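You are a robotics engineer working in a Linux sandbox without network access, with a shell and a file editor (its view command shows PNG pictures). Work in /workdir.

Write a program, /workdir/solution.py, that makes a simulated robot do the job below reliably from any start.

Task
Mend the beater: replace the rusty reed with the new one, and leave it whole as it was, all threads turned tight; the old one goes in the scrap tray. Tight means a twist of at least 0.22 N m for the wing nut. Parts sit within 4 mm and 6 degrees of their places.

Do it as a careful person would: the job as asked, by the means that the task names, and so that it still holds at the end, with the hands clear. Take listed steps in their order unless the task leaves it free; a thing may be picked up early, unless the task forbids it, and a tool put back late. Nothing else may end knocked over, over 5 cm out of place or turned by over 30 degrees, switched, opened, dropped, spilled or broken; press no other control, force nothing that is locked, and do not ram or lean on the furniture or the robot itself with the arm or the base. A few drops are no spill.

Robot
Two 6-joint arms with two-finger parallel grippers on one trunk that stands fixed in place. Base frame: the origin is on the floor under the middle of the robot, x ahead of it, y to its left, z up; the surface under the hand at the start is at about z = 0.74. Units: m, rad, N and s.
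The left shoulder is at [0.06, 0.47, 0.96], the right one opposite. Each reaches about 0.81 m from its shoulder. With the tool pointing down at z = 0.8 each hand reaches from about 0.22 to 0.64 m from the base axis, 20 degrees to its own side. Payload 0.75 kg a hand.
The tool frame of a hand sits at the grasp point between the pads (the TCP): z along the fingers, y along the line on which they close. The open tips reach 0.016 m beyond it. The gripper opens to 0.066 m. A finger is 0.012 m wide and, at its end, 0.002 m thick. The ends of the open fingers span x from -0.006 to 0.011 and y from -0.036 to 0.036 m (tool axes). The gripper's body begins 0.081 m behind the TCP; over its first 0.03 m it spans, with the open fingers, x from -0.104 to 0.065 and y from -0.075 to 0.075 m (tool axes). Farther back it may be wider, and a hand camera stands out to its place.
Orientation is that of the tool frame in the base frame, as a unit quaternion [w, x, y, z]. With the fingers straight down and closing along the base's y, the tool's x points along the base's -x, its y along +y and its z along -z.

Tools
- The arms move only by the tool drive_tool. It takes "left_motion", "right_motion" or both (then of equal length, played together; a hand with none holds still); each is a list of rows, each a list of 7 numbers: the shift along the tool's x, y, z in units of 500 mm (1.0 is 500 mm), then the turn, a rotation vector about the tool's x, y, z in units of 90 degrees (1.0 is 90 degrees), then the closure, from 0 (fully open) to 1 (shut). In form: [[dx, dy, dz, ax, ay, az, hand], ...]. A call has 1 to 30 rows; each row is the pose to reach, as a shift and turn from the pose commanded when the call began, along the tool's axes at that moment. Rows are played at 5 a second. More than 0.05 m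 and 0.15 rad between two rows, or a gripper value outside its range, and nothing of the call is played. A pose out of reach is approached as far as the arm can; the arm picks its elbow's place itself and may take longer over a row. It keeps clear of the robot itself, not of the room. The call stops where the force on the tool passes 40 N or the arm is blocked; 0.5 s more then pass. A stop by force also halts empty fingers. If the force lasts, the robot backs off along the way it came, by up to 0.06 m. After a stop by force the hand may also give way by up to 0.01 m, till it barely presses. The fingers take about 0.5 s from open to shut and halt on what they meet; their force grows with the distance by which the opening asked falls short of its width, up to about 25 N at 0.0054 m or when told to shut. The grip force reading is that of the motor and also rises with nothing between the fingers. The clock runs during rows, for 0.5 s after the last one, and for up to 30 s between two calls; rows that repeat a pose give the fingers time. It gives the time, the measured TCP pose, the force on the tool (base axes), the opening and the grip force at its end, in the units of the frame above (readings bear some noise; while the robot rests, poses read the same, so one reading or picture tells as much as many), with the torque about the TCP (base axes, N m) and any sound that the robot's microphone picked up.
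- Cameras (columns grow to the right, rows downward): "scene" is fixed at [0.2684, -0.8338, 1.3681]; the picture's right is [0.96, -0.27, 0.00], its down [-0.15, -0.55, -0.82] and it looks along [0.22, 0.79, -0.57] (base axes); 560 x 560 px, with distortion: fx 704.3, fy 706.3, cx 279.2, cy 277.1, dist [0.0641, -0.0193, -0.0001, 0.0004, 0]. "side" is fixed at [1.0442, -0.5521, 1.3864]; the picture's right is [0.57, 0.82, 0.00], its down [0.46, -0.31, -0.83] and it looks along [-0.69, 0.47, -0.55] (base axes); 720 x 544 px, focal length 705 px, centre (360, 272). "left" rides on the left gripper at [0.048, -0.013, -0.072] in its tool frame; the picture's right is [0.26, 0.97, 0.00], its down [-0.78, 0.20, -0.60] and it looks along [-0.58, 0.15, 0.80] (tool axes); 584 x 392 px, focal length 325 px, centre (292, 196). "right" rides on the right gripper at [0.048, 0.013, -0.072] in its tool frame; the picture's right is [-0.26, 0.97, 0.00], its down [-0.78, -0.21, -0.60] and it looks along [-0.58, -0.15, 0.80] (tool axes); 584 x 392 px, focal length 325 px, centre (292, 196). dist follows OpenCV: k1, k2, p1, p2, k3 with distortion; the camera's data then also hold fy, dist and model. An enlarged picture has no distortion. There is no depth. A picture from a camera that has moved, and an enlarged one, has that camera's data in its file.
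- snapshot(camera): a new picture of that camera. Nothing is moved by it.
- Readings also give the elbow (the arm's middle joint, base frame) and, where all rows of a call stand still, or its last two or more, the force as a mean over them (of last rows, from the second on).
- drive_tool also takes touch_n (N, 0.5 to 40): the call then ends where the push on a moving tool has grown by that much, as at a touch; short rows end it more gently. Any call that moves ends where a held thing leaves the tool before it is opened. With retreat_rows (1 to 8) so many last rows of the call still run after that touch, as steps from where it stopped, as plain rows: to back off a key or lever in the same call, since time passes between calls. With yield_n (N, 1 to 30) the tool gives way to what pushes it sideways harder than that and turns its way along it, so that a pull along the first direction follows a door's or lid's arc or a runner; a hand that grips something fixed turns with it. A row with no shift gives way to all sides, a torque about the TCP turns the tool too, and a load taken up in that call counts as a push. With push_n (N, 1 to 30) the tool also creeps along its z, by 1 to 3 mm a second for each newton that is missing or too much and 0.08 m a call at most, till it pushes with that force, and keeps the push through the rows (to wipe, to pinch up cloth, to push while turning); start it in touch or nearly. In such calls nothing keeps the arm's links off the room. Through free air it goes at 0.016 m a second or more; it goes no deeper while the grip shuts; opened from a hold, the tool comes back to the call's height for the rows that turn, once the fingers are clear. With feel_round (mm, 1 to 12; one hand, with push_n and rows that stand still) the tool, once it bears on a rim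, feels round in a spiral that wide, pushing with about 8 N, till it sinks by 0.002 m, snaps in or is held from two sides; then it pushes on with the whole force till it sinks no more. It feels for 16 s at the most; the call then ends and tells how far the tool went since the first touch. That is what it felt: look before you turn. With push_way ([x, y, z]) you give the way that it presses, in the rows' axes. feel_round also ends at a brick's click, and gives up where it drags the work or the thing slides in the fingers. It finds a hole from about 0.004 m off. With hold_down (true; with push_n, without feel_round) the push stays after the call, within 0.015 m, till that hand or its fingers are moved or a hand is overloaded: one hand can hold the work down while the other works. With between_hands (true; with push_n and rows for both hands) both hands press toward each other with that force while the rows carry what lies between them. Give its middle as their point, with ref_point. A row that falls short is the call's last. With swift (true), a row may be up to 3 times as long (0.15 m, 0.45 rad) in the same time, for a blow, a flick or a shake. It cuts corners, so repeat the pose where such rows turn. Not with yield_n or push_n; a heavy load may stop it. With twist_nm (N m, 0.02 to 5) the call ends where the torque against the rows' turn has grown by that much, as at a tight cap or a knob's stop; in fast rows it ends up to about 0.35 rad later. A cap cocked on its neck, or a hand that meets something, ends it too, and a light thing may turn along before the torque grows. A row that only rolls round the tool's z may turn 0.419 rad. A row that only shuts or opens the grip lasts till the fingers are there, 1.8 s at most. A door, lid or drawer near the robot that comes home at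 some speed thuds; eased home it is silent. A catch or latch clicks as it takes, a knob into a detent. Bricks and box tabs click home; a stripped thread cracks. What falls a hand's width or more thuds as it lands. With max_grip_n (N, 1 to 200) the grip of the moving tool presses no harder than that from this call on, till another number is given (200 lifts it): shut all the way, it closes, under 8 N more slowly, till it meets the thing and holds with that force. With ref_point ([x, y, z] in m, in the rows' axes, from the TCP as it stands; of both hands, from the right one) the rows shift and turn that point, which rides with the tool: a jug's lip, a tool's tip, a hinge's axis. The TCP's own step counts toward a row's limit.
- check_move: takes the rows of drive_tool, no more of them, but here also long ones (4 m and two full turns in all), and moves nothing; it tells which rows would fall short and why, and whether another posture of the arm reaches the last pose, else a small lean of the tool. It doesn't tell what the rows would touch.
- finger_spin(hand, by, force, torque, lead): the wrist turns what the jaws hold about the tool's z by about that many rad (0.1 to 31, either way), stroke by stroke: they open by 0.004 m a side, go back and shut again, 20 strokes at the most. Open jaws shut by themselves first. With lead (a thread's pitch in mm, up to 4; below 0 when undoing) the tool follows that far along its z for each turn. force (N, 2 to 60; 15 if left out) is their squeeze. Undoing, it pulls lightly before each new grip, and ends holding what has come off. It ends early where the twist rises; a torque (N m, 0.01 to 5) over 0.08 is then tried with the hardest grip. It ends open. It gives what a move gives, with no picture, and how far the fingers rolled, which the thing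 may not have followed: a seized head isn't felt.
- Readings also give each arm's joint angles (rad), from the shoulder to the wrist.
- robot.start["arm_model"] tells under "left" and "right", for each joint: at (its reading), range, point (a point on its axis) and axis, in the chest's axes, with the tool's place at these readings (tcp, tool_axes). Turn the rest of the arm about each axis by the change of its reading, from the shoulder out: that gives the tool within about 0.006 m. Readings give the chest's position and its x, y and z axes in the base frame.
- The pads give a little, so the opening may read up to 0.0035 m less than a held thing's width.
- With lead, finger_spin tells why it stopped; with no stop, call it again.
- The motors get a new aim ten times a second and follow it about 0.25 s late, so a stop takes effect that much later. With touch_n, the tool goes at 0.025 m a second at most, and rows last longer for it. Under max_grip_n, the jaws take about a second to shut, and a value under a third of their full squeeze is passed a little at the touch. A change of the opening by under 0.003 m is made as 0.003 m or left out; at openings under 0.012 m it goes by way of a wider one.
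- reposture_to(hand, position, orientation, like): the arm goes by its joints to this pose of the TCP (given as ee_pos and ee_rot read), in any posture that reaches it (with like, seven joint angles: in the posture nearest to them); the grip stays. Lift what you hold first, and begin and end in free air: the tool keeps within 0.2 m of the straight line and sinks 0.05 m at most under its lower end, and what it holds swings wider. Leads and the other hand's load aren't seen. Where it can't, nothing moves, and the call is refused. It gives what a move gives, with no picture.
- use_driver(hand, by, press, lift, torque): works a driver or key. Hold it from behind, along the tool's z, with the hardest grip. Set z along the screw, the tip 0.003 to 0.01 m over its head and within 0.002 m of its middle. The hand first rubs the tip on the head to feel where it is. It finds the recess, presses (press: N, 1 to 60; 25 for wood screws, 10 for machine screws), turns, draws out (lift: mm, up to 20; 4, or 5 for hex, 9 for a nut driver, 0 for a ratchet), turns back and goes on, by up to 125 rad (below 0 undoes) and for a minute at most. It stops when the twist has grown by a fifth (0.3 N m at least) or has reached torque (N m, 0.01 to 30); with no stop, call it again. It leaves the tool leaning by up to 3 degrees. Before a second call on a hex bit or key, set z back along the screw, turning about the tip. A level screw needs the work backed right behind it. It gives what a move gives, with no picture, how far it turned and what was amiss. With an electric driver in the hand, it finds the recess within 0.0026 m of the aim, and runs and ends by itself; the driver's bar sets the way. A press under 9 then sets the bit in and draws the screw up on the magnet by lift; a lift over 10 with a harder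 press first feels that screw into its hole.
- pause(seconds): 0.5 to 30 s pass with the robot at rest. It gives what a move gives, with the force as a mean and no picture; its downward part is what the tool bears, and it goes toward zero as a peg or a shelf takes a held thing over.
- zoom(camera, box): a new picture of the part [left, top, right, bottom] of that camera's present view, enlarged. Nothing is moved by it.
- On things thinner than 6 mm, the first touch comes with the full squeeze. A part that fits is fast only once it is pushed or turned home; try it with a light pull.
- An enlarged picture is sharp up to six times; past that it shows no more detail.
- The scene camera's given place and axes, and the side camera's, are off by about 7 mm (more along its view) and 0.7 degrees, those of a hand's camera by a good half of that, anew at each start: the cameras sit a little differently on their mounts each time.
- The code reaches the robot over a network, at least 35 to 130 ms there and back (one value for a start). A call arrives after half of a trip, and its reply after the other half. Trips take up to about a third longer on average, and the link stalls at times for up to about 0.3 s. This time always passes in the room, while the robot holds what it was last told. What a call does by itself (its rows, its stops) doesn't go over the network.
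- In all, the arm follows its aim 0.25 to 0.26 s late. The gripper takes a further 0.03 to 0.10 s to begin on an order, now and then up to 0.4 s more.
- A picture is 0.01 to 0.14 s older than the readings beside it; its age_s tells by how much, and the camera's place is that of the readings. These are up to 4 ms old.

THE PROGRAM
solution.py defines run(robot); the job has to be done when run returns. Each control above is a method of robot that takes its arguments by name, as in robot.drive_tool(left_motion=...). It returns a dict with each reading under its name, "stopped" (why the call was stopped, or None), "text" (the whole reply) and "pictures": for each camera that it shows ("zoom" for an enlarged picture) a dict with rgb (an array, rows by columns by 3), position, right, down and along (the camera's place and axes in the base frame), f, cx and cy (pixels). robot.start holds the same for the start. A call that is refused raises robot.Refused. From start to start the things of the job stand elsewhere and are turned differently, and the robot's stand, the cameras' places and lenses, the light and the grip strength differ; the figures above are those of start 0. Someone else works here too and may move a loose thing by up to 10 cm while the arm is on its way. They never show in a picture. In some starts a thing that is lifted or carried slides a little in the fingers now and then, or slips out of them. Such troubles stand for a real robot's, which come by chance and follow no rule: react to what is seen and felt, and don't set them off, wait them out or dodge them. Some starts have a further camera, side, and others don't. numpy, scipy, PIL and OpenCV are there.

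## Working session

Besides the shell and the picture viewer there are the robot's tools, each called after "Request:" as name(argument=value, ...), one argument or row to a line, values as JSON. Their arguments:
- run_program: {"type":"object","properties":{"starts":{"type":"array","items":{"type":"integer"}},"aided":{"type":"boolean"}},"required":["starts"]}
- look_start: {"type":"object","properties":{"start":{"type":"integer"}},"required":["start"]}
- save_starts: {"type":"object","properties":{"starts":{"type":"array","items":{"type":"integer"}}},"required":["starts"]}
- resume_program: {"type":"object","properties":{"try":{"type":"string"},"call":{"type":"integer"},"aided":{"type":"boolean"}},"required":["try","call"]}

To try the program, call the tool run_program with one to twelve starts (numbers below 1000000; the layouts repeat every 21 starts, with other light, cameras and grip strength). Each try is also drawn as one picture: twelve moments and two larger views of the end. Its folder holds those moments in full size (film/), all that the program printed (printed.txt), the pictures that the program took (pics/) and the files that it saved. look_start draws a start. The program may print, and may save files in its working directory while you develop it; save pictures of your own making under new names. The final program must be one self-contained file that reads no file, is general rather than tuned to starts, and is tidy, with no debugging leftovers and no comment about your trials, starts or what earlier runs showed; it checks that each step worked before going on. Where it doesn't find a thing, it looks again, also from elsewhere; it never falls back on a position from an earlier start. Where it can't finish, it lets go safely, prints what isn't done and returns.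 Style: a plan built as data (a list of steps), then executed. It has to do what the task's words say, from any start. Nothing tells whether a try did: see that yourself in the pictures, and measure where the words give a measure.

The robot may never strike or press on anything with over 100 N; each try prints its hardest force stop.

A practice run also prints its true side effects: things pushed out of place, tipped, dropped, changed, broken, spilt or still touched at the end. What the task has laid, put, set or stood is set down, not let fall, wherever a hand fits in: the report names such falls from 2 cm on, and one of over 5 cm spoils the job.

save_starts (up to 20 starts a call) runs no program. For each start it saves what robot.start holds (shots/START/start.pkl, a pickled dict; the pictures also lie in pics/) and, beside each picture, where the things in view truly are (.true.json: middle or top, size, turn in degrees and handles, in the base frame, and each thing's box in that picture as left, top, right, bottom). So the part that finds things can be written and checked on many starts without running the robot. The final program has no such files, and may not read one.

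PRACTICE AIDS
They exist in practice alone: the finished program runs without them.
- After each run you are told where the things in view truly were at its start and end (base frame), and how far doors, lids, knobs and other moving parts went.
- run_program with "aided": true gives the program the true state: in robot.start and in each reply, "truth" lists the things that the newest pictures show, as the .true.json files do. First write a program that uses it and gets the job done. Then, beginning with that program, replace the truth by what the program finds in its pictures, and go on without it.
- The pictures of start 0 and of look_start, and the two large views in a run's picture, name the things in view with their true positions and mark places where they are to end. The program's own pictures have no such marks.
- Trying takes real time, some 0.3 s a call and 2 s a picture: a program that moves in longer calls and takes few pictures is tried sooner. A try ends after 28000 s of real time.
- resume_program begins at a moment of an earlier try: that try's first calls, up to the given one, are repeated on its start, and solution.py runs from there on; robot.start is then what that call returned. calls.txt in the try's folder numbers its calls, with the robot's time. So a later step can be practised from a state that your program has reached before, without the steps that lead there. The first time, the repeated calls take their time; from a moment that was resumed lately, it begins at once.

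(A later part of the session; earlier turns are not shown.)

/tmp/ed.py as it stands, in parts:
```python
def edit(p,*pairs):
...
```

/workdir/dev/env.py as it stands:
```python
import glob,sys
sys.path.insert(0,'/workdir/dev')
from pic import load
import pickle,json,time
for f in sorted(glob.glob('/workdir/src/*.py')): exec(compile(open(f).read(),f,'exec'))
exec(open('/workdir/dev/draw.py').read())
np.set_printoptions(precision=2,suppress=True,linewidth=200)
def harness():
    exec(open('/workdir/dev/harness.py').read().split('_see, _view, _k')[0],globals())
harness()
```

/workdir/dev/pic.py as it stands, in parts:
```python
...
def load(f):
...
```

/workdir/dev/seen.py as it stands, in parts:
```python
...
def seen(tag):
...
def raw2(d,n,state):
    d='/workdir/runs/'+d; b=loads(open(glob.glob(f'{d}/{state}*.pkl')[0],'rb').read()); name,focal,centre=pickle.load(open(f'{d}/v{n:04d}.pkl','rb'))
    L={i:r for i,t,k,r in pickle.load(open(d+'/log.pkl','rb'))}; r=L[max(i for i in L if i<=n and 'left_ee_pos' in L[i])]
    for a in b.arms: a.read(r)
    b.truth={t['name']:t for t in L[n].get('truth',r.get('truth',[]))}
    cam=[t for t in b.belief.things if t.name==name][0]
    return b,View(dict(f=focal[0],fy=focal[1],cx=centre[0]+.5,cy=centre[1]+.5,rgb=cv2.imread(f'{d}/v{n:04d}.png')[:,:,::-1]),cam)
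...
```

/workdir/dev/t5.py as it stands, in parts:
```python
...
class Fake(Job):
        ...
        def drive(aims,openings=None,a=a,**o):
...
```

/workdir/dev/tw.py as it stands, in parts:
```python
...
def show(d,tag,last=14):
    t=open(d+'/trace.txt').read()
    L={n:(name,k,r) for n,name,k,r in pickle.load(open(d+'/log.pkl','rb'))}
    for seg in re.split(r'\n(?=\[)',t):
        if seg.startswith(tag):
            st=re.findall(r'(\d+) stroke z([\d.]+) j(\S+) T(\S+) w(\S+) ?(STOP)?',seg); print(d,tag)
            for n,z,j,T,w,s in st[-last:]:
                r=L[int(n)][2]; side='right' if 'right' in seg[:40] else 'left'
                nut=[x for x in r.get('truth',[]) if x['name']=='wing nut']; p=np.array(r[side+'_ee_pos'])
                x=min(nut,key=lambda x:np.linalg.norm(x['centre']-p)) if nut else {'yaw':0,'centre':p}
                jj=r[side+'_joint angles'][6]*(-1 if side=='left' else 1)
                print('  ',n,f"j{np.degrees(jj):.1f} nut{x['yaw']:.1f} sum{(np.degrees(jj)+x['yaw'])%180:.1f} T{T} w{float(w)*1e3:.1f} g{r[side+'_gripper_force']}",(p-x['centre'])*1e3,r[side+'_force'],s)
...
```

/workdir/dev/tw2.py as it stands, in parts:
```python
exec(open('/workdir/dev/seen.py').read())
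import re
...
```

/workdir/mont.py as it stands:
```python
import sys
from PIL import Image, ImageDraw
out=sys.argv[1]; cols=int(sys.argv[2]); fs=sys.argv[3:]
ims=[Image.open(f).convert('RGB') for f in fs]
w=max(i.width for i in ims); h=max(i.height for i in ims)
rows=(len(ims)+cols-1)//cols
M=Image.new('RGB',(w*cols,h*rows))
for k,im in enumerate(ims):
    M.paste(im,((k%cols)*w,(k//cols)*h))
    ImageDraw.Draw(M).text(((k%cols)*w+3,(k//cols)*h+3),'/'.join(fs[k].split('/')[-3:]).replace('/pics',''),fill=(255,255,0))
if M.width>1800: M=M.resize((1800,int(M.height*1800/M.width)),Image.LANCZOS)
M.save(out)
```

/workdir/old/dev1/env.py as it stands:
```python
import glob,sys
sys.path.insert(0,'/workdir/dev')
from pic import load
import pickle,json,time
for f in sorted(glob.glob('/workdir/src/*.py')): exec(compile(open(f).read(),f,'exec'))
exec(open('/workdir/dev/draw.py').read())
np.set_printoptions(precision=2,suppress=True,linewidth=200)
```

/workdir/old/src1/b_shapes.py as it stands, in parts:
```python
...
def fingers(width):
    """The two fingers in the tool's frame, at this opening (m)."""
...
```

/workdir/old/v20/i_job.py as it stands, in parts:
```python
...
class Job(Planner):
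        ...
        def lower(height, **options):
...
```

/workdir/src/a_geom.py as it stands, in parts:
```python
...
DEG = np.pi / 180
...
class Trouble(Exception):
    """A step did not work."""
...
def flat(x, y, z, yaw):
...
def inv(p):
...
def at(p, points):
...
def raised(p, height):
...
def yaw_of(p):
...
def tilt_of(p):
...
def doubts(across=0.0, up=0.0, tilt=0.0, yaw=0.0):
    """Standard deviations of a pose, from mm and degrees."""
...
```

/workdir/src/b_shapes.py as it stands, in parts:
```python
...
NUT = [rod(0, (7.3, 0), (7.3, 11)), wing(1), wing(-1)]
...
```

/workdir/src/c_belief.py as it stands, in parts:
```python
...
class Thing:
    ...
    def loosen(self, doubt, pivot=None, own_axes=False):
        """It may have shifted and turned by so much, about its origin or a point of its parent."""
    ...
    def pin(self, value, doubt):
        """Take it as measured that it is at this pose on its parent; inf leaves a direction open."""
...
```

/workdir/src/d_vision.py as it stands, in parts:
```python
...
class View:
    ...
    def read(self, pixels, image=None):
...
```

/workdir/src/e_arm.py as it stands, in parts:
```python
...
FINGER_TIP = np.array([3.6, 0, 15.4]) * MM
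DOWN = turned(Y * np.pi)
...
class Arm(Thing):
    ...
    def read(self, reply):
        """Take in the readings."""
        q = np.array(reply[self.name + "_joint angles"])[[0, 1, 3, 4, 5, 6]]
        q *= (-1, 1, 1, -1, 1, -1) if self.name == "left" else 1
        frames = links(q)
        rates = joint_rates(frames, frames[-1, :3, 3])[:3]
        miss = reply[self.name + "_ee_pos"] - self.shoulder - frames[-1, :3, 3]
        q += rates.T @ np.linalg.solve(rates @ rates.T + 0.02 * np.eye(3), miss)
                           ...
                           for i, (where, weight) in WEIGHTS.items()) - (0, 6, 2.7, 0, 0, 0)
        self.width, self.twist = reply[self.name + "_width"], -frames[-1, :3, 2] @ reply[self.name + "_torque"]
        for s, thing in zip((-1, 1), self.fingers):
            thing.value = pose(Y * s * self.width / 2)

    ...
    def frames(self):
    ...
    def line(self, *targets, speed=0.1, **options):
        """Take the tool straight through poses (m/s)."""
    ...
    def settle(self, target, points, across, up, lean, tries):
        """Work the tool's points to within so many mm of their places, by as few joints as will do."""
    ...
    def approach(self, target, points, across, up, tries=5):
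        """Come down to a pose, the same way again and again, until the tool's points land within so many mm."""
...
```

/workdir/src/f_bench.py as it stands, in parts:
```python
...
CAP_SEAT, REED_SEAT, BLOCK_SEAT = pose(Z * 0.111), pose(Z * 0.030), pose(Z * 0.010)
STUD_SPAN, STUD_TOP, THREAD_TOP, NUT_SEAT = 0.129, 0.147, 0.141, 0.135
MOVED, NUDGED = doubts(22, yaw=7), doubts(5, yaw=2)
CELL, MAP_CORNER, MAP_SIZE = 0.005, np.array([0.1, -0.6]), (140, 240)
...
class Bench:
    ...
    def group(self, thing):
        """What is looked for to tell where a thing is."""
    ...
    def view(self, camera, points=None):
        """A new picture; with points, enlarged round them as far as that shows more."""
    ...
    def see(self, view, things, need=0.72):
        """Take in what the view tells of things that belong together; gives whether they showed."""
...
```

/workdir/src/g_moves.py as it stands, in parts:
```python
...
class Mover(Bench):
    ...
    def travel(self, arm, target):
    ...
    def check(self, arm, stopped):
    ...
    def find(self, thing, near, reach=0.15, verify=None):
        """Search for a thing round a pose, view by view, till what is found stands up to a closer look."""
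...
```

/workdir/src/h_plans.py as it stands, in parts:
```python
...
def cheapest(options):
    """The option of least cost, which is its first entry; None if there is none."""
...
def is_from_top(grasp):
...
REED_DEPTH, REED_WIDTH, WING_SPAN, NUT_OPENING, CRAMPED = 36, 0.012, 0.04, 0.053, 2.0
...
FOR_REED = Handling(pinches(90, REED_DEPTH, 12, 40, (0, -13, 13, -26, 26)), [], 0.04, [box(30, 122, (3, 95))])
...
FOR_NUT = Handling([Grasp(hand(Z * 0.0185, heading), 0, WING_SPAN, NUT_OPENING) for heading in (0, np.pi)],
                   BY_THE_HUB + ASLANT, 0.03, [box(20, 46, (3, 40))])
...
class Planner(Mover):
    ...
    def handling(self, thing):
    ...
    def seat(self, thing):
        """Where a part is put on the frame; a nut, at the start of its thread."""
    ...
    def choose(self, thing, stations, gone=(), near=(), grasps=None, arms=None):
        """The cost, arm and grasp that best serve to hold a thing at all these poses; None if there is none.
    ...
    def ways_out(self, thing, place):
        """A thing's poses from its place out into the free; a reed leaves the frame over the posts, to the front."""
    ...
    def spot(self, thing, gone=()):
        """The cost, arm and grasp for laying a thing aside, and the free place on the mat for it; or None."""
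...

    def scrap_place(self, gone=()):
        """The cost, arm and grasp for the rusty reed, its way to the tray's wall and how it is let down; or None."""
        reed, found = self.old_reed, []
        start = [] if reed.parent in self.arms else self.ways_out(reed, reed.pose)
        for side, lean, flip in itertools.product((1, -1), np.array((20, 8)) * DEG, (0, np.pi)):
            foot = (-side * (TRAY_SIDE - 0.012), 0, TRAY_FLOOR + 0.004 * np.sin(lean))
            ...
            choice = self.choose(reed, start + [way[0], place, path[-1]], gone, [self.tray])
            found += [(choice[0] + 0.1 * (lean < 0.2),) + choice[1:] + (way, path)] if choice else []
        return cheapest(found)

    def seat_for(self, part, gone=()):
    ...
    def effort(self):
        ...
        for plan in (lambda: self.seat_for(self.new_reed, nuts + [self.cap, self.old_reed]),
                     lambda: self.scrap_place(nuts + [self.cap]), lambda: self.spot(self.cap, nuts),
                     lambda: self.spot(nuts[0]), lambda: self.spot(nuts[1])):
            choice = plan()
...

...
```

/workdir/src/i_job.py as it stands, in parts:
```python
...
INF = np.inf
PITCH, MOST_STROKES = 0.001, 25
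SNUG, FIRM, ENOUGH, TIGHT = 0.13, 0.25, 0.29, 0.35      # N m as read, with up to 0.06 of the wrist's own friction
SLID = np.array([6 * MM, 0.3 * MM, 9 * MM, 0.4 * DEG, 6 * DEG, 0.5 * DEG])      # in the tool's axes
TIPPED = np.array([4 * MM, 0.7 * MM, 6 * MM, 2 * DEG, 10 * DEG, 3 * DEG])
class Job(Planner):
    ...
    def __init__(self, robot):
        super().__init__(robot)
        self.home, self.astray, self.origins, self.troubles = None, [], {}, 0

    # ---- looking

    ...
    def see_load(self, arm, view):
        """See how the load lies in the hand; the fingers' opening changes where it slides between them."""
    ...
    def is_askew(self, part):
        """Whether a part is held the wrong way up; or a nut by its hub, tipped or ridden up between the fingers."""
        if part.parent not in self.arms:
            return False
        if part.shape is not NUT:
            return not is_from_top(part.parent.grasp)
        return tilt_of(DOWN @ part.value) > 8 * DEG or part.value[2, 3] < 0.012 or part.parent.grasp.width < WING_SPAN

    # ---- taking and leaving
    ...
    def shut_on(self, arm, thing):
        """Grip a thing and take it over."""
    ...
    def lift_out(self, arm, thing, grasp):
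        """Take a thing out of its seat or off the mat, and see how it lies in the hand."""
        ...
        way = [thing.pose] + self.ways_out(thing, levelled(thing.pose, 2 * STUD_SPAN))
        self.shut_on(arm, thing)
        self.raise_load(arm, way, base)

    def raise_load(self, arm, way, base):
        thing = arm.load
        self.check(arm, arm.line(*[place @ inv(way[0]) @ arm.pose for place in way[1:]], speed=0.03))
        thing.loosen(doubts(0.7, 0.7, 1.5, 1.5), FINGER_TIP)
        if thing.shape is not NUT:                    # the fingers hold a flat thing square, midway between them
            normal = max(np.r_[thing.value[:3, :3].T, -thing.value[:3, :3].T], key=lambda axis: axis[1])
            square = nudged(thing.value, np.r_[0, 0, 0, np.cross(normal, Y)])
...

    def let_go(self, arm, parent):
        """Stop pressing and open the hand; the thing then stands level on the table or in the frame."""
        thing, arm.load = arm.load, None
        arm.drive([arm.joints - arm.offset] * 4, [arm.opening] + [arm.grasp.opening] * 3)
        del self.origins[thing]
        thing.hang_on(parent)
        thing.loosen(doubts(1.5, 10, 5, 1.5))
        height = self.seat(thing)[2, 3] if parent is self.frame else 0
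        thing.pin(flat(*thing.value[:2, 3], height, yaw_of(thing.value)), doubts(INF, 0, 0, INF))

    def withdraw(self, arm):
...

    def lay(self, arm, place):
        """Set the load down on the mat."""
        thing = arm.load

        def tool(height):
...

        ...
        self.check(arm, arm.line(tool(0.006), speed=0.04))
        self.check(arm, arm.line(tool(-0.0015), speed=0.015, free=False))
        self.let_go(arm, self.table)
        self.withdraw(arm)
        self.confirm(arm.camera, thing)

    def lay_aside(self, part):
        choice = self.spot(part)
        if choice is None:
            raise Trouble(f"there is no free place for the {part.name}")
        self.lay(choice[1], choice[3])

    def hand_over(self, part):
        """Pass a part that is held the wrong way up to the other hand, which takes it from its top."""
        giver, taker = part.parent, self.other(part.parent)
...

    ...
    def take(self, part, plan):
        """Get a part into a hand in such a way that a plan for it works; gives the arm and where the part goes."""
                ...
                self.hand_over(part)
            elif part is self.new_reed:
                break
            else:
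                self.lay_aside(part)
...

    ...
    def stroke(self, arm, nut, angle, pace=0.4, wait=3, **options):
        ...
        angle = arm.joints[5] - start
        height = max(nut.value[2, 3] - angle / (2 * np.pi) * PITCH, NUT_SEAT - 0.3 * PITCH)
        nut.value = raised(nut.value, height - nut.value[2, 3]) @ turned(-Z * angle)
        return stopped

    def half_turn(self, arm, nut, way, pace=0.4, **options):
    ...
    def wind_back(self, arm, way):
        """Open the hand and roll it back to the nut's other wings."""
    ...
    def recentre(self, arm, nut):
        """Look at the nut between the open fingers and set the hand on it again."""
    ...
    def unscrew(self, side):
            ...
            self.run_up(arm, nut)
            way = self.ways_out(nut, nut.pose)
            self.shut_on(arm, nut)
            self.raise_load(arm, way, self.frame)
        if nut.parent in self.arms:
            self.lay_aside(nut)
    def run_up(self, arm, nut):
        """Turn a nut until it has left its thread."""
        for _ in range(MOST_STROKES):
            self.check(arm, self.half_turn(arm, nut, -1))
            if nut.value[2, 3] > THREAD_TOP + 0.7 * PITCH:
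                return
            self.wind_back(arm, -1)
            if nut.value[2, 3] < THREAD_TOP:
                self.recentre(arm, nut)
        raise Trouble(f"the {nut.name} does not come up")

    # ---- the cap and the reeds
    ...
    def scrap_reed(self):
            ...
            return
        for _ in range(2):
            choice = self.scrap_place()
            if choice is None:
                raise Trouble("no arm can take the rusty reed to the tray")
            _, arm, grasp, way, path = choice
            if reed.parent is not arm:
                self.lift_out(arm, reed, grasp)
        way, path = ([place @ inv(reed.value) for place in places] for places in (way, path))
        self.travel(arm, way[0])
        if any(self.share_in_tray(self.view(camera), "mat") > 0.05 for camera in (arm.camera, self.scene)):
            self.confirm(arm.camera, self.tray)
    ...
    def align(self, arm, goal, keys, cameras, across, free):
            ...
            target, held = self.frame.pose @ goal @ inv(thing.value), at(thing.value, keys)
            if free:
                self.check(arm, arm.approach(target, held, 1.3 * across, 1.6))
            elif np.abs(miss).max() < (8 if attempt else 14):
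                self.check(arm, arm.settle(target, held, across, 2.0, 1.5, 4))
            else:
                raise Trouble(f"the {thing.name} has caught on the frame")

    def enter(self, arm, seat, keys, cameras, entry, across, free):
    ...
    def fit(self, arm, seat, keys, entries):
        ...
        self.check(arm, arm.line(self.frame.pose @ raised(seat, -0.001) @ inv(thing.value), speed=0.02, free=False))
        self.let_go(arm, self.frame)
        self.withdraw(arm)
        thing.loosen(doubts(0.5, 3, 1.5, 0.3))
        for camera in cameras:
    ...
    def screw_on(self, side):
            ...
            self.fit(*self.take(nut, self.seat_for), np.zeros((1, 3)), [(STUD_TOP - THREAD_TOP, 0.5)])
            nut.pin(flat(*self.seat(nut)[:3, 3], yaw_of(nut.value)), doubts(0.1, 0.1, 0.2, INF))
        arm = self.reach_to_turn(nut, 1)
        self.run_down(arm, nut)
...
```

```bash
cd /workdir; export OMP_NUM_THREADS=1 OPENBLAS_NUM_THREADS=1; cat dev/harness.py; cat build.py; cat > /tmp/a2.py <<'E'
exec(open('/workdir/dev/seen.py').read())
import re
for d in sorted(glob.glob('/workdir/runs/03[01]_start3*')):
    L={i:(t,k,r) for i,t,k,r in pickle.load(open(d+'/log.pkl','rb'))}
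    T=open(d+'/trace.txt').read()
    T=T[:T.find('[6]')] if '[6]' in T else T
    for n,side in re.findall(r'(\d+) shut_on (\w+) \w+ nut',T):
        n=int(n); r0=L[n][2]; t,k,r=L[n+1]
        row=np.array(k[side+'_motion'][-1])
        print(d[-12:],side,'cmd',np.round(row[:3]*500,1),'got',np.round((np.array(r[side+'_ee_pos'])-r0[side+'_ee_pos'])*1000,1),'F',r0[side+'_force'],r[side+'_force'])
E
python /tmp/a2.py
```

```text
# ---- development only
import pickle, io, time, base64, zlib, traceback, os
np.set_printoptions(precision=2, suppress=True, linewidth=200)
class _P(pickle.Pickler):
    def persistent_id(s, o):
        if isinstance(o, type) and globals().get(o.__name__) is o and o.__module__ == Part.__module__: return o.__name__
        if isinstance(o, Rec): return '@robot'
        if isinstance(o, list):
            for n in ('FRAME','CAP','NUT','BLOCK','TRAY','PALM','FURNITURE','NEIGHBOURS'):
                if o is globals()[n]: return n
        if isinstance(o, np.ndarray) and o.ndim == 3 and o.size > 100000: return '@image'
def dumps(o):
    f = io.BytesIO(); _P(f).dump(o); return zlib.compress(f.getvalue())
def loads(b, robot=None):
    class U(pickle.Unpickler):
        def persistent_load(s, i): return robot if i == '@robot' else None if i == '@image' else globals()[i]
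    return U(io.BytesIO(zlib.decompress(b))).load()
class Rec:
    def __init__(s, robot, n=0): s.robot, s.start, s.Refused, s.log, s.n, s.truth = robot, robot.start, robot.Refused, [], n, robot.start.get('truth', [])
    def __getattr__(s, name):
        def f(**k):
            t0 = time.time(); r = getattr(s.robot, name)(**k); s.n += 1; r['real'] = time.time() - t0
            s.truth = r.get('truth', s.truth)
            s.log.append((s.n, name, k, {a: b for a, b in r.items() if a != 'pictures'}))
            if s.n % 20 == 0: s.save()
            if r.get('stopped') or r.get('heard'): open('trace.txt', 'a').write(f"{s.n} STOP {name} {(r['stopped'] or '')[:90]} {r.get('heard') or ''}\n")
            return r
        return f
    def save(s): pickle.dump(s.log, open('log.pkl', 'wb'))
    def true(s, name): return [(np.array(t['centre']) * 1e3, t['yaw'], t['tilt']) for t in s.truth if t['name'] == name]
def _spread_from(self, other):
    rates = self.rates_from(other)
    return np.sqrt(np.abs(np.diag(rates @ self.belief.cov @ rates.T)))
Thing.spread_from = _spread_from
def mm(p): return np.r_[p[:3, 3] * 1e3, np.degrees(turn_of(p))]
def err(a, b): return gap(a, b) * [1e3, 1e3, 1e3, 57.3, 57.3, 57.3]
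_see, _view, _k = Bench.see, Bench.view, [0]
def _dev_view(s, camera, points=None):
    v = _view(s, camera, points); v.n = s.link.robot.n
    cv2.imwrite(f'v{v.n:04d}.png', v.rgb[:, :, ::-1].astype(np.uint8)); pickle.dump((camera.name, v.focal, v.centre), open(f'v{v.n:04d}.pkl', 'wb')); return v
_sight = sight
_last = [None]
def sight(view, things):
    _last[0] = _sight(view, things); return _last[0]
def _dev_see(s, view, things, *a, **k):
    _k[0] += 1; tag = f'see{getattr(view, "n", 0):04d}_{_k[0]:03d}'; t0 = time.process_time()
    open(tag + '.pkl', 'wb').write(dumps((s, view.camera, things)))
    rel = inv(view.camera.pose) @ things[0].pose; before = things[0].pose; sp = things[0].spread_from(view.camera)
    _last[0] = None; ok = _see(s, view, things, *a, **k); g = _last[0]
    if g is None: open('sees.txt', 'a').write(f'{tag} {view.camera.name[:5]} {things[0].name} too few\n'); return ok
    st = s.belief.state(); s.belief.restore(g.state)
    d = err(view.camera.pose @ rel, things[0].pose)
    cv2.imwrite(tag + '.jpg', draw(view, g.marks)[:, :, ::-1], [1, 92]); s.belief.restore(st)
    open('sees.txt', 'a').write(f'{tag} {view.camera.name[:5]} {"+".join(t.name for t in things)} ok={ok} n={g.count} share={g.share:.2f} surprise={g.surprise:.1f} moved={d} prior={sp * [1e3, 1e3, 1e3, 57.3, 57.3, 57.3]} {time.process_time() - t0:.1f}s\n')
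    return ok
Bench.see, Bench.view = _dev_see, _dev_view
def restored(R):
    b = loads(base64.b64decode(STATE), R); b.link.reply = R.start
    for a in b.arms: a.read(R.start)
    return b
def show(b,arm,tag,target=None,names=('wing nut','loom beater')):
    r=b.link.reply; R=b.link.robot
    print(tag,R.n,'t',r['clock'],'' if target is None else err(target,arm.pose),'w',arm.width,'F',r[arm.name+'_force'],'Tz',r[arm.name+'_torque'][2],*[f'{p.astype(int).tolist()}{y:.0f}/{t}' for n in names for p,y,t in R.true(n)])
def brief():
    import sys
    t, e, tb = sys.exc_info(); return ' > '.join(f'{f.name}:{f.lineno}' for f in traceback.extract_tb(tb)[1:]) + f' {t.__name__}: {e}'
def tr(R,*names):
    return ' '.join(f'{n.split()[-1]}{p.round().astype(int).tolist()}{y:.0f}/{t}' for n in names for p,y,t in R.true(n))
import sys,glob,base64,re,os
src=''.join(open(f).read() for f in sorted(glob.glob('/workdir/src/*.py')))
if len(sys.argv)>1:
    src+=open('/workdir/dev/harness.py').read()+open('/workdir/dev/draw.py').read()
    if len(sys.argv)>2:
        src+='STATE=%r\n'%base64.b64encode(open(sys.argv[2],'rb').read()).decode()
        src+='N0=%s\n'%re.findall(r'_(\d+)\.pkl',sys.argv[2])[0]
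    else: src+='STATE=None\nN0=0\n'
    src+='LAST=%s\n'%os.environ.get('LAST','99')
    src+=open('/workdir/dev/'+sys.argv[1]).read()
open('/workdir/solution.py','w').write(src); compile(src,'s','exec'); print(len(src.splitlines()),'lines')
030_start301 right cmd [ -1.   -3.3 -43. ] got [-0.9 -0.2 30.2] F [-3.9, -4.7, -0.1] [-0.4, -0.3, -5.9]
030_start301 left cmd [ -0.6  -5.2 -44.1] got [ 0.3  0.2 30.2] F [-2.4, 2.4, 2.1] [0.8, -0.1, -5.0]
030_start302 right cmd [  2.3   0.6 -44.1] got [-0.3 -0.6 30. ] F [-1.1, -1.5, 0.3] [0.0, 0.6, -4.9]
030_start302 left cmd [  4.8  -3.3 -43.3] got [-0.7 -0.9 28.7] F [-2.0, 3.1, -0.5] [0.5, -0.4, -4.9]
030_start303 right cmd [  2.6  -3.9 -34.9] got [ 0.  -0.3 30.1] F [5.9, 4.9, 0.3] [-0.2, 0.8, -4.8]
030_start303 left cmd [ -2.7  -1.7 -34.1] got [-0.2 -0.2 24.1] F [1.6, -2.9, 0.3] [1.5, -1.8, -4.3]
030_start304 right cmd [  4.6  -3.4 -34.6] got [ 2.   1.1 31.9] F [3.1, 1.9, 0.0] [0.1, -0.2, -4.9]
030_start304 left cmd [  3.5  -2.3 -46.6] got [ 0.5 -1.3 32.6] F [-4.4, 7.5, 1.6] [-1.3, 2.3, -4.3]
030_start305 right cmd [ -0.8  -3.5 -34.3] got [ 1.   1.2 30.1] F [4.3, 3.9, 0.1] [1.0, 0.7, -5.6]
030_start305 left cmd [  0.6  -4.5 -35.7] got [ 0.7 -0.8 28.9] F [2.6, -3.8, -0.2] [1.0, -2.0, -5.6]
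030_start306 right cmd [ -1.8  -2.  -43.2] got [-0.6 -0.5 28.1] F [-2.1, -2.8, 2.2] [1.3, 0.9, -4.8]
030_start306 left cmd [ -2.5   1.1 -33.6] got [-1.6  1.4 28.7] F [4.6, -6.6, 0.3] [1.3, 0.2, -5.5]
030_start307 right cmd [  0.5  -3.  -34.5] got [-0.1 -0.1 30.1] F [7.1, 6.1, -0.8] [0.6, 0.6, -5.0]
030_start307 left cmd [  0.5  -1.4 -34. ] got [-1.   0.1 25.2] F [1.8, -2.1, -0.5] [1.1, -1.0, -5.2]
030_start308 right cmd [ -2.2  -4.3 -34.5] got [ 1.1  0.5 31.9] F [4.4, 3.6, -0.7] [-0.8, 0.7, -4.2]
030_start308 left cmd [ -1.5  -2.5 -35.1] got [ 0.2 -0.8 27.5] F [2.3, -4.5, 0.7] [0.9, -1.7, -4.5]
030_start309 right cmd [ -0.6  -4.  -36.3] got [ 0.4  0.  27.7] F [1.4, 3.1, 3.1] [1.3, 1.5, -5.0]
030_start309 left cmd [  1.   -1.6 -33.2] got [-0.3  0.8 26.2] F [4.5, -4.0, 0.9] [0.6, -0.6, -5.9]
030_start310 right cmd [  1.1  -4.3 -33.9] got [ 1.1 -0.8 25.7] F [5.4, 6.7, -0.6] [0.3, 0.2, -4.8]
030_start310 left cmd [ -4.5  -3.2 -34.2] got [-0.6  0.5 27.6] F [4.5, -7.2, -0.5] [1.4, -1.5, -5.1]
030_start311 right cmd [  1.6  -2.3 -34.3] got [-0.9 -0.6 28.9] F [2.2, 3.2, -0.7] [0.8, 0.3, -5.3]
030_start311 left cmd [ -0.3  -2.4 -36. ] got [ 0.   0.1 29.8] F [1.4, -2.0, 0.1] [1.3, -0.9, -5.0]
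030_start312 right cmd [  3.   -3.9 -35.8] got [ 1.4  0.5 31.1] F [2.5, 3.4, 1.1] [2.2, 1.4, -4.3]
030_start312 left cmd [  4.8  -3.1 -35.6] got [ 1.  -0.6 30.2] F [4.1, -5.4, -0.1] [2.0, -1.8, -4.6]
031_start302 right cmd [  3.3  -2.7 -36.9] got [ 0.1 -0.3 26.4] F [0.5, 1.1, 2.6] [-0.1, 0.4, -7.0]
031_start302 left cmd [  0.3  -3.2 -34.1] got [ 0.7 -0.3 27.5] F [3.6, -2.4, 0.3] [1.2, -0.3, -5.5]
031_start313 right cmd [ -1.7   0.2 -42.7] got [-1.1 -1.  30.5] F [-4.5, -5.8, 2.0] [0.4, 2.0, -4.7]
031_start313 left cmd [ -0.5   0.5 -33.8] got [ 0.1 -0.1 26.8] F [2.2, -1.1, 2.2] [1.0, -0.5, -4.7]
031_start314 right cmd [ -0.1  -1.6 -41.6] got [-0.2 -0.9 31.4] F [-0.1, 2.2, 1.6] [0.4, 1.8, -5.8]
031_start314 left cmd [  1.5  -5.4 -34.9] got [ 1.  -0.6 23.4] F [1.9, -2.1, 0.0] [0.0, -1.3, -4.7]
031_start315 right cmd [  0.6  -1.2 -34.3] got [-0.2  0.  29.1] F [3.4, 2.3, -0.2] [-0.2, -0.1, -5.9]
031_start315 left cmd [ -3.7  -3.5 -35.9] got [-0.5 -0.2 23.8] F [2.3, -3.0, 3.0] [0.4, -1.9, -5.6]
031_start316 right cmd [  3.7  -3.1 -35.9] got [ 2.2  0.4 28.2] F [1.3, 1.3, 0.1] [0.3, -0.4, -4.9]
031_start316 left cmd [ -1.1  -2.2 -34.2] got [-0.7  0.8 25.4] F [2.8, -3.0, 2.3] [0.1, -1.6, -5.6]
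031_start317 right cmd [  0.9  -4.4 -35.8] got [ 1.2  0.6 31.1] F [4.8, 3.8, -0.5] [1.6, 0.2, -4.3]
031_start317 left cmd [ -0.8  -3.4 -37.2] got [-2.   0.5 28.2] F [3.3, -4.6, -0.1] [0.4, -1.5, -4.9]
031_start318 right cmd [  0.4  -3.8 -36.8] got [ 1.5  0.8 26.9] F [2.8, 3.6, 4.3] [-0.1, 0.0, -5.4]
031_start318 left cmd [  1.9  -5.5 -35.5] got [ 1.  -0.9 29.2] F [3.1, -3.3, 0.2] [0.0, -1.3, -5.4]
031_start319 right cmd [  3.4  -2.6 -36.5] got [-0.8 -0.4 29.6] F [2.0, 1.3, 0.2] [0.2, 0.9, -5.8]
031_start319 left cmd [  3.9  -6.6 -34.3] got [-1.  -1.5 16.7] F [-0.9, 0.4, -0.2] [2.2, -3.6, -12.4]
031_start320 right cmd [ -1.   -3.8 -36. ] got [ 0.7  1.2 25.5] F [1.1, 1.9, 1.2] [0.6, 0.2, -6.2]
031_start320 left cmd [ -1.1  -3.7 -34.3] got [-0.3 -0.6 24.4] F [-2.0, 2.7, 1.7] [0.4, -1.6, -5.2]
031_start321 right cmd [  2.4  -4.6 -36.6] got [ 0.8  1.9 28.4] F [0.8, -0.1, -0.3] [-0.4, 0.3, -4.8]
031_start321 left cmd [ -0.8  -2.7 -35.9] got [-0.2 -0.2 28.2] F [1.8, -0.9, 0.1] [0.5, -0.5, -5.0]
031_start322 right cmd [ -3.9  -6.4 -36. ] got [ 0.7  0.5 23. ] F [1.6, 3.3, 5.5] [-0.2, 0.2, -5.1]
031_start322 left cmd [ -2.8  -1.6 -40.6] got [ 0.2  0.4 29.4] F [0.1, 0.3, 2.8] [1.2, -0.5, -4.9]
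031_start323 right cmd [  1.7  -2.5 -35.9] got [ 0.  -0.2 25. ] F [-1.1, -1.1, 0.4] [-0.2, 0.8, -5.1]
031_start323 left cmd [  2.4  -2.7 -36.2] got [-0.9  0.5 27.1] F [0.8, -1.5, 2.3] [-0.2, -0.5, -5.7]
```

```bash
cd /workdir; export OMP_NUM_THREADS=1 OPENBLAS_NUM_THREADS=1; d=runs/031_start323; sed -n 240,260p $d/calls.txt | cut -c1-120; ls $d | grep -E '^v02(4|5)[0-9].png'; python mont.py /tmp/m1.png 3 $d/v0245.png $d/v0252.png $d/v0258.png $d/v0246.png $d/v0253.png $d/v0259.png; python - <<'E'
import pickle,numpy as np
L=pickle.load(open('/workdir/runs/031_start323/log.pkl','rb'))
for i,t,k,r in L:
    if 243<=i<=256 and t=='drive_tool': print(i,len(k.get('right_motion',[])),r['right_ee_pos'],r['right_force'],r['right_width'],r['right_gripper_force'],r['clock'])
E
```

```text
240 689.5 s drive_tool
241 689.5 s zoom
242 692.3 s snapshot
243 696.8 s drive_tool
244 697.7 s drive_tool
245 697.8 s zoom
246 700.1 s snapshot
247 702.6 s drive_tool
248 705.2 s drive_tool
249 707.6 s drive_tool
250 710.0 s drive_tool
251 712.3 s drive_tool
252 712.4 s zoom
253 718.5 s snapshot
254 721.9 s drive_tool
255 723.5 s drive_tool
256 729.7 s drive_tool
257 731.8 s drive_tool
258 731.8 s zoom
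259 736.5 s snapshot
260 738.9 s drive_tool
v0241.png
v0242.png
v0245.png
v0246.png
v0252.png
v0253.png
v0258.png
v0259.png
243 8 [0.3597, 0.0286, 0.9245] [-8.1, -12.3, -3.7] 0.007 33.1 696.8
244 2 [0.3581, 0.0314, 0.9221] [0.6, 1.5, 2.4] 0.007 32.9 697.7
247 9 [0.3576, 0.0289, 0.9179] [-5.4, -9.2, -2.1] 0.007 33.0 702.6
248 9 [0.3577, 0.0304, 0.9216] [-1.8, -2.7, 1.0] 0.007 33.0 705.2
249 9 [0.3583, 0.0304, 0.9226] [1.3, 0.8, 2.3] 0.007 33.3 707.6
250 9 [0.357, 0.031, 0.9194] [2.0, 3.1, 2.3] 0.0112 33.0 710.0
251 9 [0.3569, 0.0301, 0.9208] [-1.5, -2.4, 1.2] 0.0112 33.1 712.3
254 0 [0.3565, 0.0307, 0.9195] [0.8, 1.5, 1.5] 0.0112 32.9 721.9
255 5 [0.3551, 0.0301, 0.9387] [1.2, 1.6, -6.0] 0.0112 33.4 723.5
256 28 [0.3167, 0.0056, 0.9556] [5.6, 9.7, -1.5] 0.0112 32.6 729.7
```

View /tmp/m1.png

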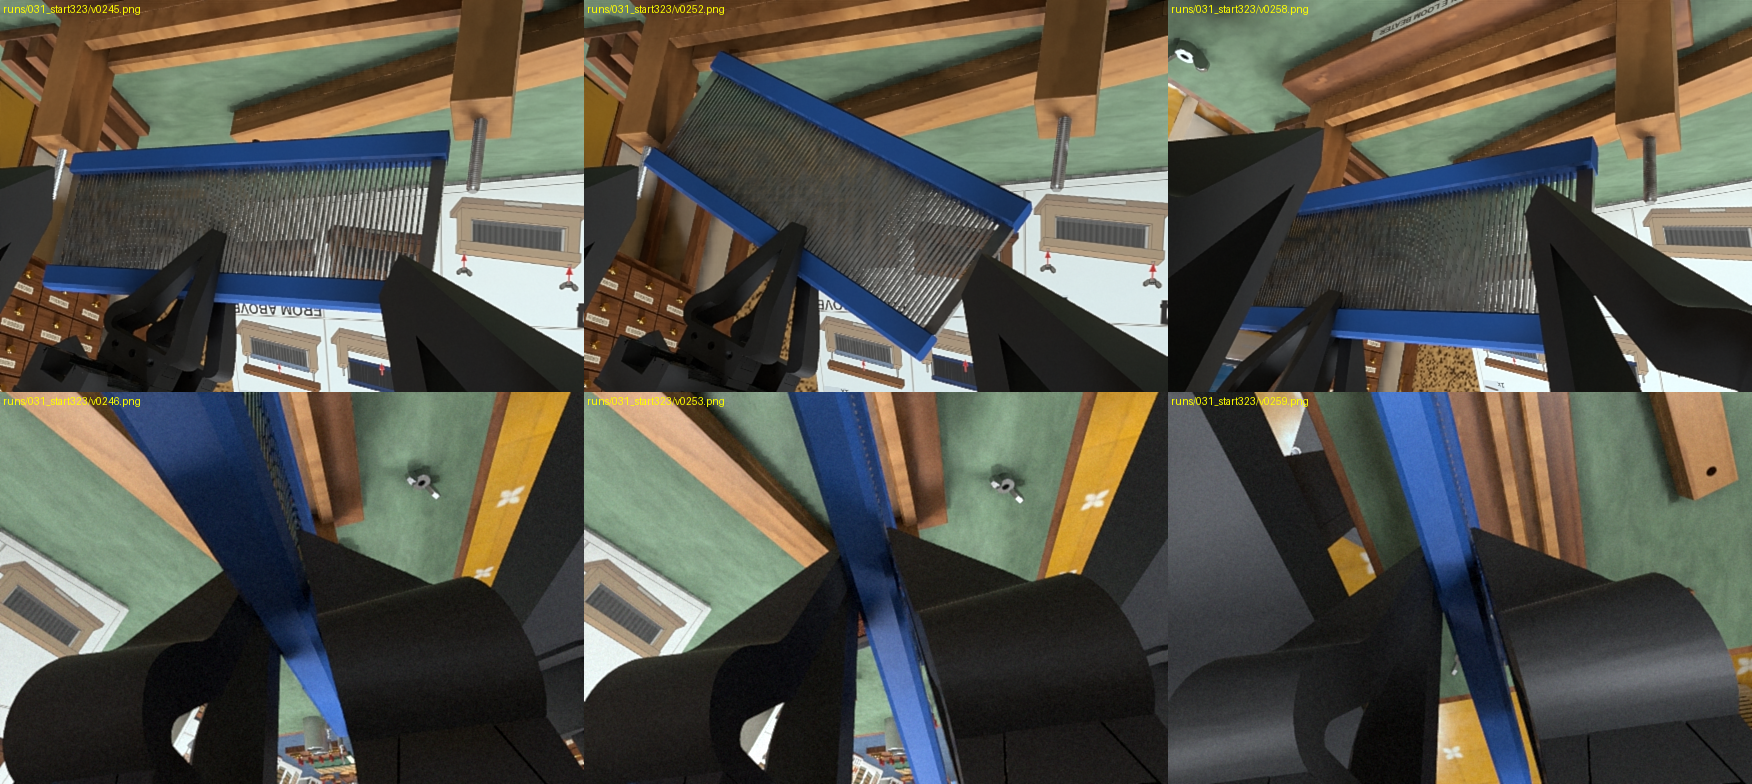

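```bash
cd /workdir; cat > /tmp/e1.py <<'E'
exec(open('/tmp/ed.py').read())
edit('e_arm.py',
('''        self.width, self.twist = reply[self.name + "_width"], -frames[-1, :3, 2] @ reply[self.name + "_torque"]
''','''        self.width, self.twist = reply[self.name + "_width"], -frames[-1, :3, 2] @ reply[self.name + "_torque"]
        self.pull = -reply[self.name + "_force"][2]
'''))
edit('f_bench.py',
('''STUD_SPAN, STUD_TOP, THREAD_TOP, NUT_SEAT = 0.129, 0.147, 0.141, 0.135
''','''STUD_SPAN, STUD_TOP, THREAD_TOP, NUT_SEAT, FOOT_TOP = 0.129, 0.147, 0.141, 0.135, 0.0163
'''))
edit('h_plans.py',
('''    def scrap_place(self, gone=()):
        """The cost, arm and grasp for the rusty reed, its way to the tray's wall and how it is let down; or None."""
        reed, found = self.old_reed, []
        start = [] if reed.parent in self.arms else self.ways_out(reed, reed.pose)
''','''    def scrap_place(self, reed, gone=()):
        """The cost, arm and grasp for the rusty reed, its way to the tray's wall and how it is let down; or None."""
        start, found = [] if reed.parent in self.arms else self.ways_out(reed, reed.pose), []
'''),
('''choice[1:] + (way, path)] if choice else []
        return cheapest(found)
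''','''choice[1:] + ((way, path),)] if choice else []
        return cheapest(found)

    def ledge(self, reed):
        """The cost and the place on the beater's foot for standing a held reed, to grip it anew; or None."""
        arm, found = reed.parent, []
        for x, y, yaw in itertools.product((-0.032, 0.032), (0, 0.02, -0.02), (0, np.pi)):
            place = self.frame.pose @ flat(x, y, FOOT_TOP, yaw)
            stations = [place, raised(place, FOR_REED.lift)]
            choices = [self.choose(reed, stations), self.choose(reed, stations, grasps=[arm.grasp], arms=[arm])]
            found += [(choices[0][0] + choices[1][0] + 10 * abs(y), place)] if all(choices) else []
        return cheapest(found)
'''),
('''lambda: self.scrap_place(nuts + [self.cap]), lambda: self.spot(self.cap, nuts),''',
 '''lambda: self.scrap_place(self.old_reed, nuts + [self.cap]), lambda: self.spot(self.cap, nuts),'''))
edit('i_job.py',
('''SLID = np.array''','''HEAVY = 9.0                                             # N as read on a rising hand, with some 5 of its own friction
SLID = np.array'''),
('''        self.home, self.astray, self.origins, self.troubles = None, [], {}, 0
''','''        self.home, self.astray, self.origins, self.troubles = None, [], {}, 0
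        self.turns_left = {nut: (THREAD_TOP - NUT_SEAT) / PITCH for nut in self.nuts.values()}
'''),
('''        """Whether a part is held the wrong way up; or a nut by its hub, tipped or ridden up between the fingers."""
        if part.parent not in self.arms:
            return False
        if part.shape is not NUT:
            return not is_from_top(part.parent.grasp)
        return tilt_of(DOWN @ part.value) > 8 * DEG or part.value[2, 3] < 0.012 or part.parent.grasp.width < WING_SPAN
''','''        """Whether the cap is held the wrong way up, a reed by its edge, or a nut tipped, ridden up or by its hub."""
        arm = part.parent
        if arm not in self.arms:
            return False
        if part is self.cap:
            return not is_from_top(arm.grasp)
        if part.shape is not NUT:
            return at(inv(part.value), FINGER_TIP)[2] > at(arm.grasp.tool, FINGER_TIP)[2] + 0.011
        return tilt_of(DOWN @ part.value) > 8 * DEG or part.value[2, 3] < 0.012 or arm.grasp.width < WING_SPAN
'''),
('''        self.shut_on(arm, thing)
        self.raise_load(arm, way, base)

    def raise_load(self, arm, way, base):
        thing = arm.load
        self.check(arm, arm.line(*[place @ inv(way[0]) @ arm.pose for place in way[1:]], speed=0.03))
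        thing.loosen(doubts(0.7, 0.7, 1.5, 1.5), FINGER_TIP)
''','''        self.shut_on(arm, thing)
        self.check(arm, arm.line(*[place @ inv(way[0]) @ arm.pose for place in way[1:]], speed=0.03))
        self.see_lifted(arm, base)

    def see_lifted(self, arm, base):
        """See how a load that has just been lifted lies in the hand, and where that which bore it now stands."""
        thing = arm.load
        thing.loosen(doubts(0.7, 0.7, 1.5, 1.5), FINGER_TIP)
'''),
('''    def let_go(self, arm, parent):
        """Stop pressing and open the hand; the thing then stands level on the table or in the frame."""
        thing, arm.load = arm.load, None
        arm.drive([arm.joints - arm.offset] * 4, [arm.opening] + [arm.grasp.opening] * 3)
''','''    def let_go(self, arm, parent, height=0.0, opening=None):
        """Stop pressing and open the hand; the thing then stands level, so high on the table or in the frame."""
        thing, arm.load = arm.load, None
        arm.drive([arm.joints - arm.offset] * 4, [arm.opening] + [opening or arm.grasp.opening] * 3)
'''),
('''        height = self.seat(thing)[2, 3] if parent is self.frame else 0
''',''),
('''    def lay(self, arm, place):
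        """Set the load down on the mat."""
        thing = arm.load
''','''    def lower(self, arm, place):
        """Bring the load down till it stands at a place."""
        thing = arm.load
'''),
('''speed=0.015, free=False))
        self.let_go(arm, self.table)
        self.withdraw(arm)
''','''speed=0.015, free=False))

    def lay(self, arm, place):
        """Set the load down on the mat."""
        thing = arm.load
        self.lower(arm, place)
        self.let_go(arm, self.table)
        self.withdraw(arm)
'''),
('''    def hand_over(self, part):
''','''    def regrip(self, reed):
        """Stand a reed that has slid on the beater's foot, fenced in by the open fingers, and grip it as at first."""
        arm, choice = reed.parent, self.ledge(reed)
        if choice is None:
            raise Trouble(f"the {reed.name} cannot be stood anywhere")
        self.lower(arm, choice[1])
        self.let_go(arm, self.frame, FOOT_TOP, 0.028)
        self.check(arm, arm.line(reed.pose @ arm.grasp.tool, speed=0.02))
        self.check(arm, arm.settle(reed.pose @ arm.grasp.tool, [FINGER_TIP], 2, 2, 2, 4))
        self.shut_on(arm, reed)
        reed.loosen(0.4 * SLID, FINGER_TIP)
        self.check(arm, arm.line(raised(arm.pose, FOR_REED.lift), speed=0.03))
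        self.see_lifted(arm, self.frame)

    def hand_over(self, part):
'''),
('''            elif part is self.new_reed:
                break
''','''            elif self.handling(part) is FOR_REED:
                self.regrip(part)
'''),
('''        height = max(nut.value[2, 3] - angle / (2 * np.pi) * PITCH, NUT_SEAT - 0.3 * PITCH)
''','''        height = np.clip(nut.value[2, 3] - angle / (2 * np.pi) * PITCH, NUT_SEAT - 0.3 * PITCH, THREAD_TOP + PITCH)
'''),
('''            way = self.ways_out(nut, nut.pose)
            self.shut_on(arm, nut)
            self.raise_load(arm, way, self.frame)
''','''            self.draw_off(arm, nut)
'''),
('''        """Turn a nut until it has left its thread."""
        for _ in range(MOST_STROKES):
            self.check(arm, self.half_turn(arm, nut, -1))
            if nut.value[2, 3] > THREAD_TOP + 0.7 * PITCH:
                return
            self.wind_back(arm, -1)
            if nut.value[2, 3] < THREAD_TOP:
                self.recentre(arm, nut)
        raise Trouble(f"the {nut.name} does not come up")
''','''        """Turn a nut until it has left its thread, both by the count of its turns and by its height."""
        for _ in range(MOST_STROKES):
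            roll = arm.joints[5]
            self.check(arm, self.half_turn(arm, nut, -1))
            self.turns_left[nut] -= (roll - arm.joints[5]) / (2 * np.pi)
            if self.turns_left[nut] < -0.6 and nut.value[2, 3] > THREAD_TOP + 0.4 * PITCH:
                return
            self.wind_back(arm, -1)
            if self.turns_left[nut] > 0:
                self.recentre(arm, nut)
        raise Trouble(f"the {nut.name} does not come up")

    def draw_off(self, arm, nut):
        """Lift a nut off its stud; if the beater comes along, it is let down again for more turns."""
        self.shut_on(arm, nut)
        aim, offset = arm.aim, arm.offset
        self.check(arm, arm.line(raised(arm.pose, FOR_NUT.lift), speed=0.03))
        if arm.pull > HEAVY and not self.see(self.view(arm.camera), self.group(self.frame), need=0.85):
            arm.drive(list(np.linspace(arm.aim, aim, 10)) + [aim])
            arm.offset, self.turns_left[nut] = offset, 1
            self.frame.loosen(doubts(2, yaw=1))
            self.let_go_on_stud(arm)
            raise Trouble(f"the {nut.name} is still on its thread")
        self.see_lifted(arm, self.frame)

    def let_go_on_stud(self, arm):
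        nut = arm.load
        self.let_go(arm, self.frame, THREAD_TOP)
        self.pin_on_stud(nut)
'''),
('''        for _ in range(2):
            choice = self.scrap_place()
            if choice is None:
                raise Trouble("no arm can take the rusty reed to the tray")
            _, arm, grasp, way, path = choice
            if reed.parent is not arm:
                self.lift_out(arm, reed, grasp)
        way, path = ([place @ inv(reed.value) for place in places] for places in (way, path))
        self.travel(arm, way[0])
''','''        arm, course = self.take(reed, self.scrap_place)
        way, path = ([place @ inv(reed.value) for place in places] for places in course)
        self.travel(arm, way[0])
        if abs(arm.width - arm.held_width) > 0.0015:
            self.see_load(arm, self.view(arm.camera))
            raise Trouble(f"the {reed.name} has slid in the fingers")
'''),
('''            if free:
                self.check(arm, arm.approach(target, held, 1.3 * across, 1.6))
            elif np.abs(miss).max() < (8 if attempt else 14):
                self.check(arm, arm.settle(target, held, across, 2.0, 1.5, 4))
            else:
                raise Trouble(f"the {thing.name} has caught on the frame")
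''','''            if np.abs(miss).max() > (14 if free or not attempt else 8):
                raise Trouble(f"the {thing.name} has slid or caught on the frame")
            self.check(arm, arm.approach(target, held, 1.3 * across, 1.6) if free
                       else arm.settle(target, held, across, 2.0, 1.5, 4))
'''),
('''        self.let_go(arm, self.frame)
        self.withdraw(arm)
''','''        self.let_go(arm, self.frame, seat[2, 3])
        self.withdraw(arm)
'''))
edit('i_job.py',
('''            self.let_go_on_stud(arm)
''','''            self.let_go(arm, self.frame, THREAD_TOP)
            self.pin_on_stud(nut)
'''),
('''    def let_go_on_stud(self, arm):
        nut = arm.load
        self.let_go(arm, self.frame, THREAD_TOP)
        self.pin_on_stud(nut)
''','''    def pin_on_stud(self, nut):
        nut.pin(flat(*self.seat(nut)[:3, 3], yaw_of(nut.value)), doubts(0.1, 0.1, 0.2, INF))
'''),
('''            nut.pin(flat(*self.seat(nut)[:3, 3], yaw_of(nut.value)), doubts(0.1, 0.1, 0.2, INF))
        arm =''','''            self.pin_on_stud(nut)
        arm ='''))
E
python /tmp/e1.py; awk 'length>120' src/*.py; cat src/c_belief.py; cat dev/t5.py; grep -h " align " runs/03[01]*/trace.txt | wc -l
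```

```text
# ---------------------------------------------------------------- what is known, and how well

class Belief:
    """One Gaussian over the errors of all poses: arms, cameras and things."""

    def __init__(self):
        self.things, self.cov = [], np.zeros((0, 0))

    def add(self, thing, doubt):
        thing.slot = slice(len(self.cov), len(self.cov) + len(doubt))
        self.cov = block_diag(self.cov, np.diag(np.square(doubt)))
        self.things.append(thing)

    def state(self):
        return [thing.value for thing in self.things], self.cov.copy()

    def restore(self, state, step=None):
        """Go back to an earlier state, and on from it by a step."""
        for thing, value in zip(self.things, state[0]):
            thing.value = value if step is None else thing.stepped(value, step[thing.slot])
        self.cov = state[1].copy()

    def measure(self, rates, change, doubt):
        """Take in that what changes with the errors at these rates has to change by so much."""
        gain = self.cov @ rates.T @ np.linalg.inv(rates @ self.cov @ rates.T + np.diag(np.square(doubt) + 1e-14))
        self.restore((self.state()[0], self.cov - gain @ rates @ self.cov), gain @ change)


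class Thing:
    """A shape at an uncertain pose (its value) on the parent that carries it."""

    def __init__(self, belief, name, shape=(), parent=None, value=np.eye(4), doubt=np.zeros(6)):
        self.belief, self.name, self.shape, self.parent, self.value = belief, name, shape, parent, value
        self.found = True
        belief.add(self, doubt)

    stepped = staticmethod(nudged)

    @property
    def pose(self):
        return self.parent.pose @ self.value if self.parent else self.value

    def own_rates(self):
        axes = self.parent.pose[:3, :3] if self.parent else np.eye(3)
        return np.block([[axes, np.cross(self.pose[:3, 3], axes.T).T], [0 * axes, axes]])

    def rates(self):
        """How it shifts (taken at the base's origin) and turns with each error."""
        rates = self.parent.rates() if self.parent else np.zeros((6, len(self.belief.cov)))
        rates[:, self.slot] = self.own_rates()
        return rates

    def rates_from(self, other):
        """The same as seen from another thing, with the shift taken at its own origin."""
        rates = self.rates() - other.rates()
        rates[:3] -= np.cross(self.pose[:3, 3], rates[3:].T).T
        return rates

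    def hang_on(self, parent):
        """From now on it rides with this parent."""
        rates, value = self.rates(), inv(parent.pose) @ self.pose
        self.parent, self.value = parent, value
        change = np.eye(len(self.belief.cov))
        change[self.slot] = np.linalg.solve(self.own_rates(), rates - parent.rates())
        self.belief.cov = change @ self.belief.cov @ change.T

    def loosen(self, doubt, pivot=None, own_axes=False):
        """It may have shifted and turned by so much, about its origin or a point of its parent."""
        root = np.kron(np.eye(2), self.value[:3, :3]) * doubt if own_axes else np.diag(doubt)
        if pivot is not None:
            root[:3] += np.cross(root[3:].T, self.value[:3, 3] - pivot).T
        self.belief.cov[self.slot, self.slot] += root @ root.T

    def place(self, value, doubt, parent=None):
        """Forget where it was: it is now at this pose on its parent."""
        self.parent, self.value = parent or self.parent, value
        self.belief.cov[self.slot] = self.belief.cov[:, self.slot] = 0
        self.loosen(doubt)

    def pin(self, value, doubt):
        """Take it as measured that it is at this pose on its parent; inf leaves a direction open."""
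        known = np.isfinite(doubt)
        self.belief.measure(np.eye(len(self.belief.cov))[self.slot][known], gap(self.value, value)[known], doubt[known])

    def solids(self):
        return [(self.shape, self.pose)] if self.shape and self.found else []

    def rides_on(self, other):
        return self is other or bool(self.parent and self.parent.rides_on(other))
# whole plan on an ideal kinematic robot, vision replaced
exec(open('/workdir/dev/mock.py').read())
class Fake(Job):
    def view(s,c,points=None): s.pics+=1; return s.lenses[c]
    def see(s,*a,**k): return True
    def see_again(s,*a,**k): return True
    def share_in_tray(s,v,c): return c=='wood'
    def search(s,v,t,*a,**k): s.mark_found(t,True); return True
    def seat_for(s,*a,**k):
        c=Job.seat_for(s,*a,**k)
        if not k and len(a)==1: s.costs.append(c and round(c[0],1))
        return c
    costs=[]
_ch=Planner.choose
def fake(i):
    b=setup(i,Fake); b.pics=0; b.rows=0; b.calls=0; b.mat.add=lambda v:None
    def call(tool,**k): return {'stopped':None}
    b.link.call=call
    for a in b.arms:
        def drive(aims,openings=None,a=a,**o):
            op=np.broadcast_to(a.opening if openings is None else openings,len(aims)); b.rows+=len(aims); b.calls+=1
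            a.aim=aims[-1]; a.opening=float(op[-1]); a.joints=a.aim+DROOP-DRAG*a.way; a.cached=None
            a.width=0.007 if a.opening<.01 else .033 if abs(a.opening-.022)<1e-4 else .039 if abs(a.opening-.031)<1e-4 or abs(a.opening-.028)<1e-4 else a.opening
            near=min(b.nuts.values(),key=lambda n:norm(n.pose[:3,3]-a.pose[:3,3])); a.twist=.4*(near.value[2,3]<NUT_SEAT and a.width==.039)
            for s,t in zip((-1,1),a.fingers): t.value=pose(Y*s*a.width/2)
        a.drive=drive
    return b
for i in [int(a) for a in sys.argv[1:]] or range(21):
    b=fake(i); b.costs=[]; out=[]; wp=sp=None; t0=time.time()
    try:
        for w,step,_ in PLAN:
            step(b); out.append(round(b.rows*.2+b.calls*.6))
            if w.startswith('bring'): wp=mm(b.frame.pose)[[0,1,5]].round()
            if w=='take off the cap': sp=(mm(b.cap.pose)[[0,1,5]].round(),desc(b.scrap_place()))
    except Trouble as e: out+=[w,str(e)]
    print(i,out[-2:],[str(c) for c in b.costs[::2]],'pics',b.pics,wp,sp,f'{time.time()-t0:.0f}s',flush=True)
129
```

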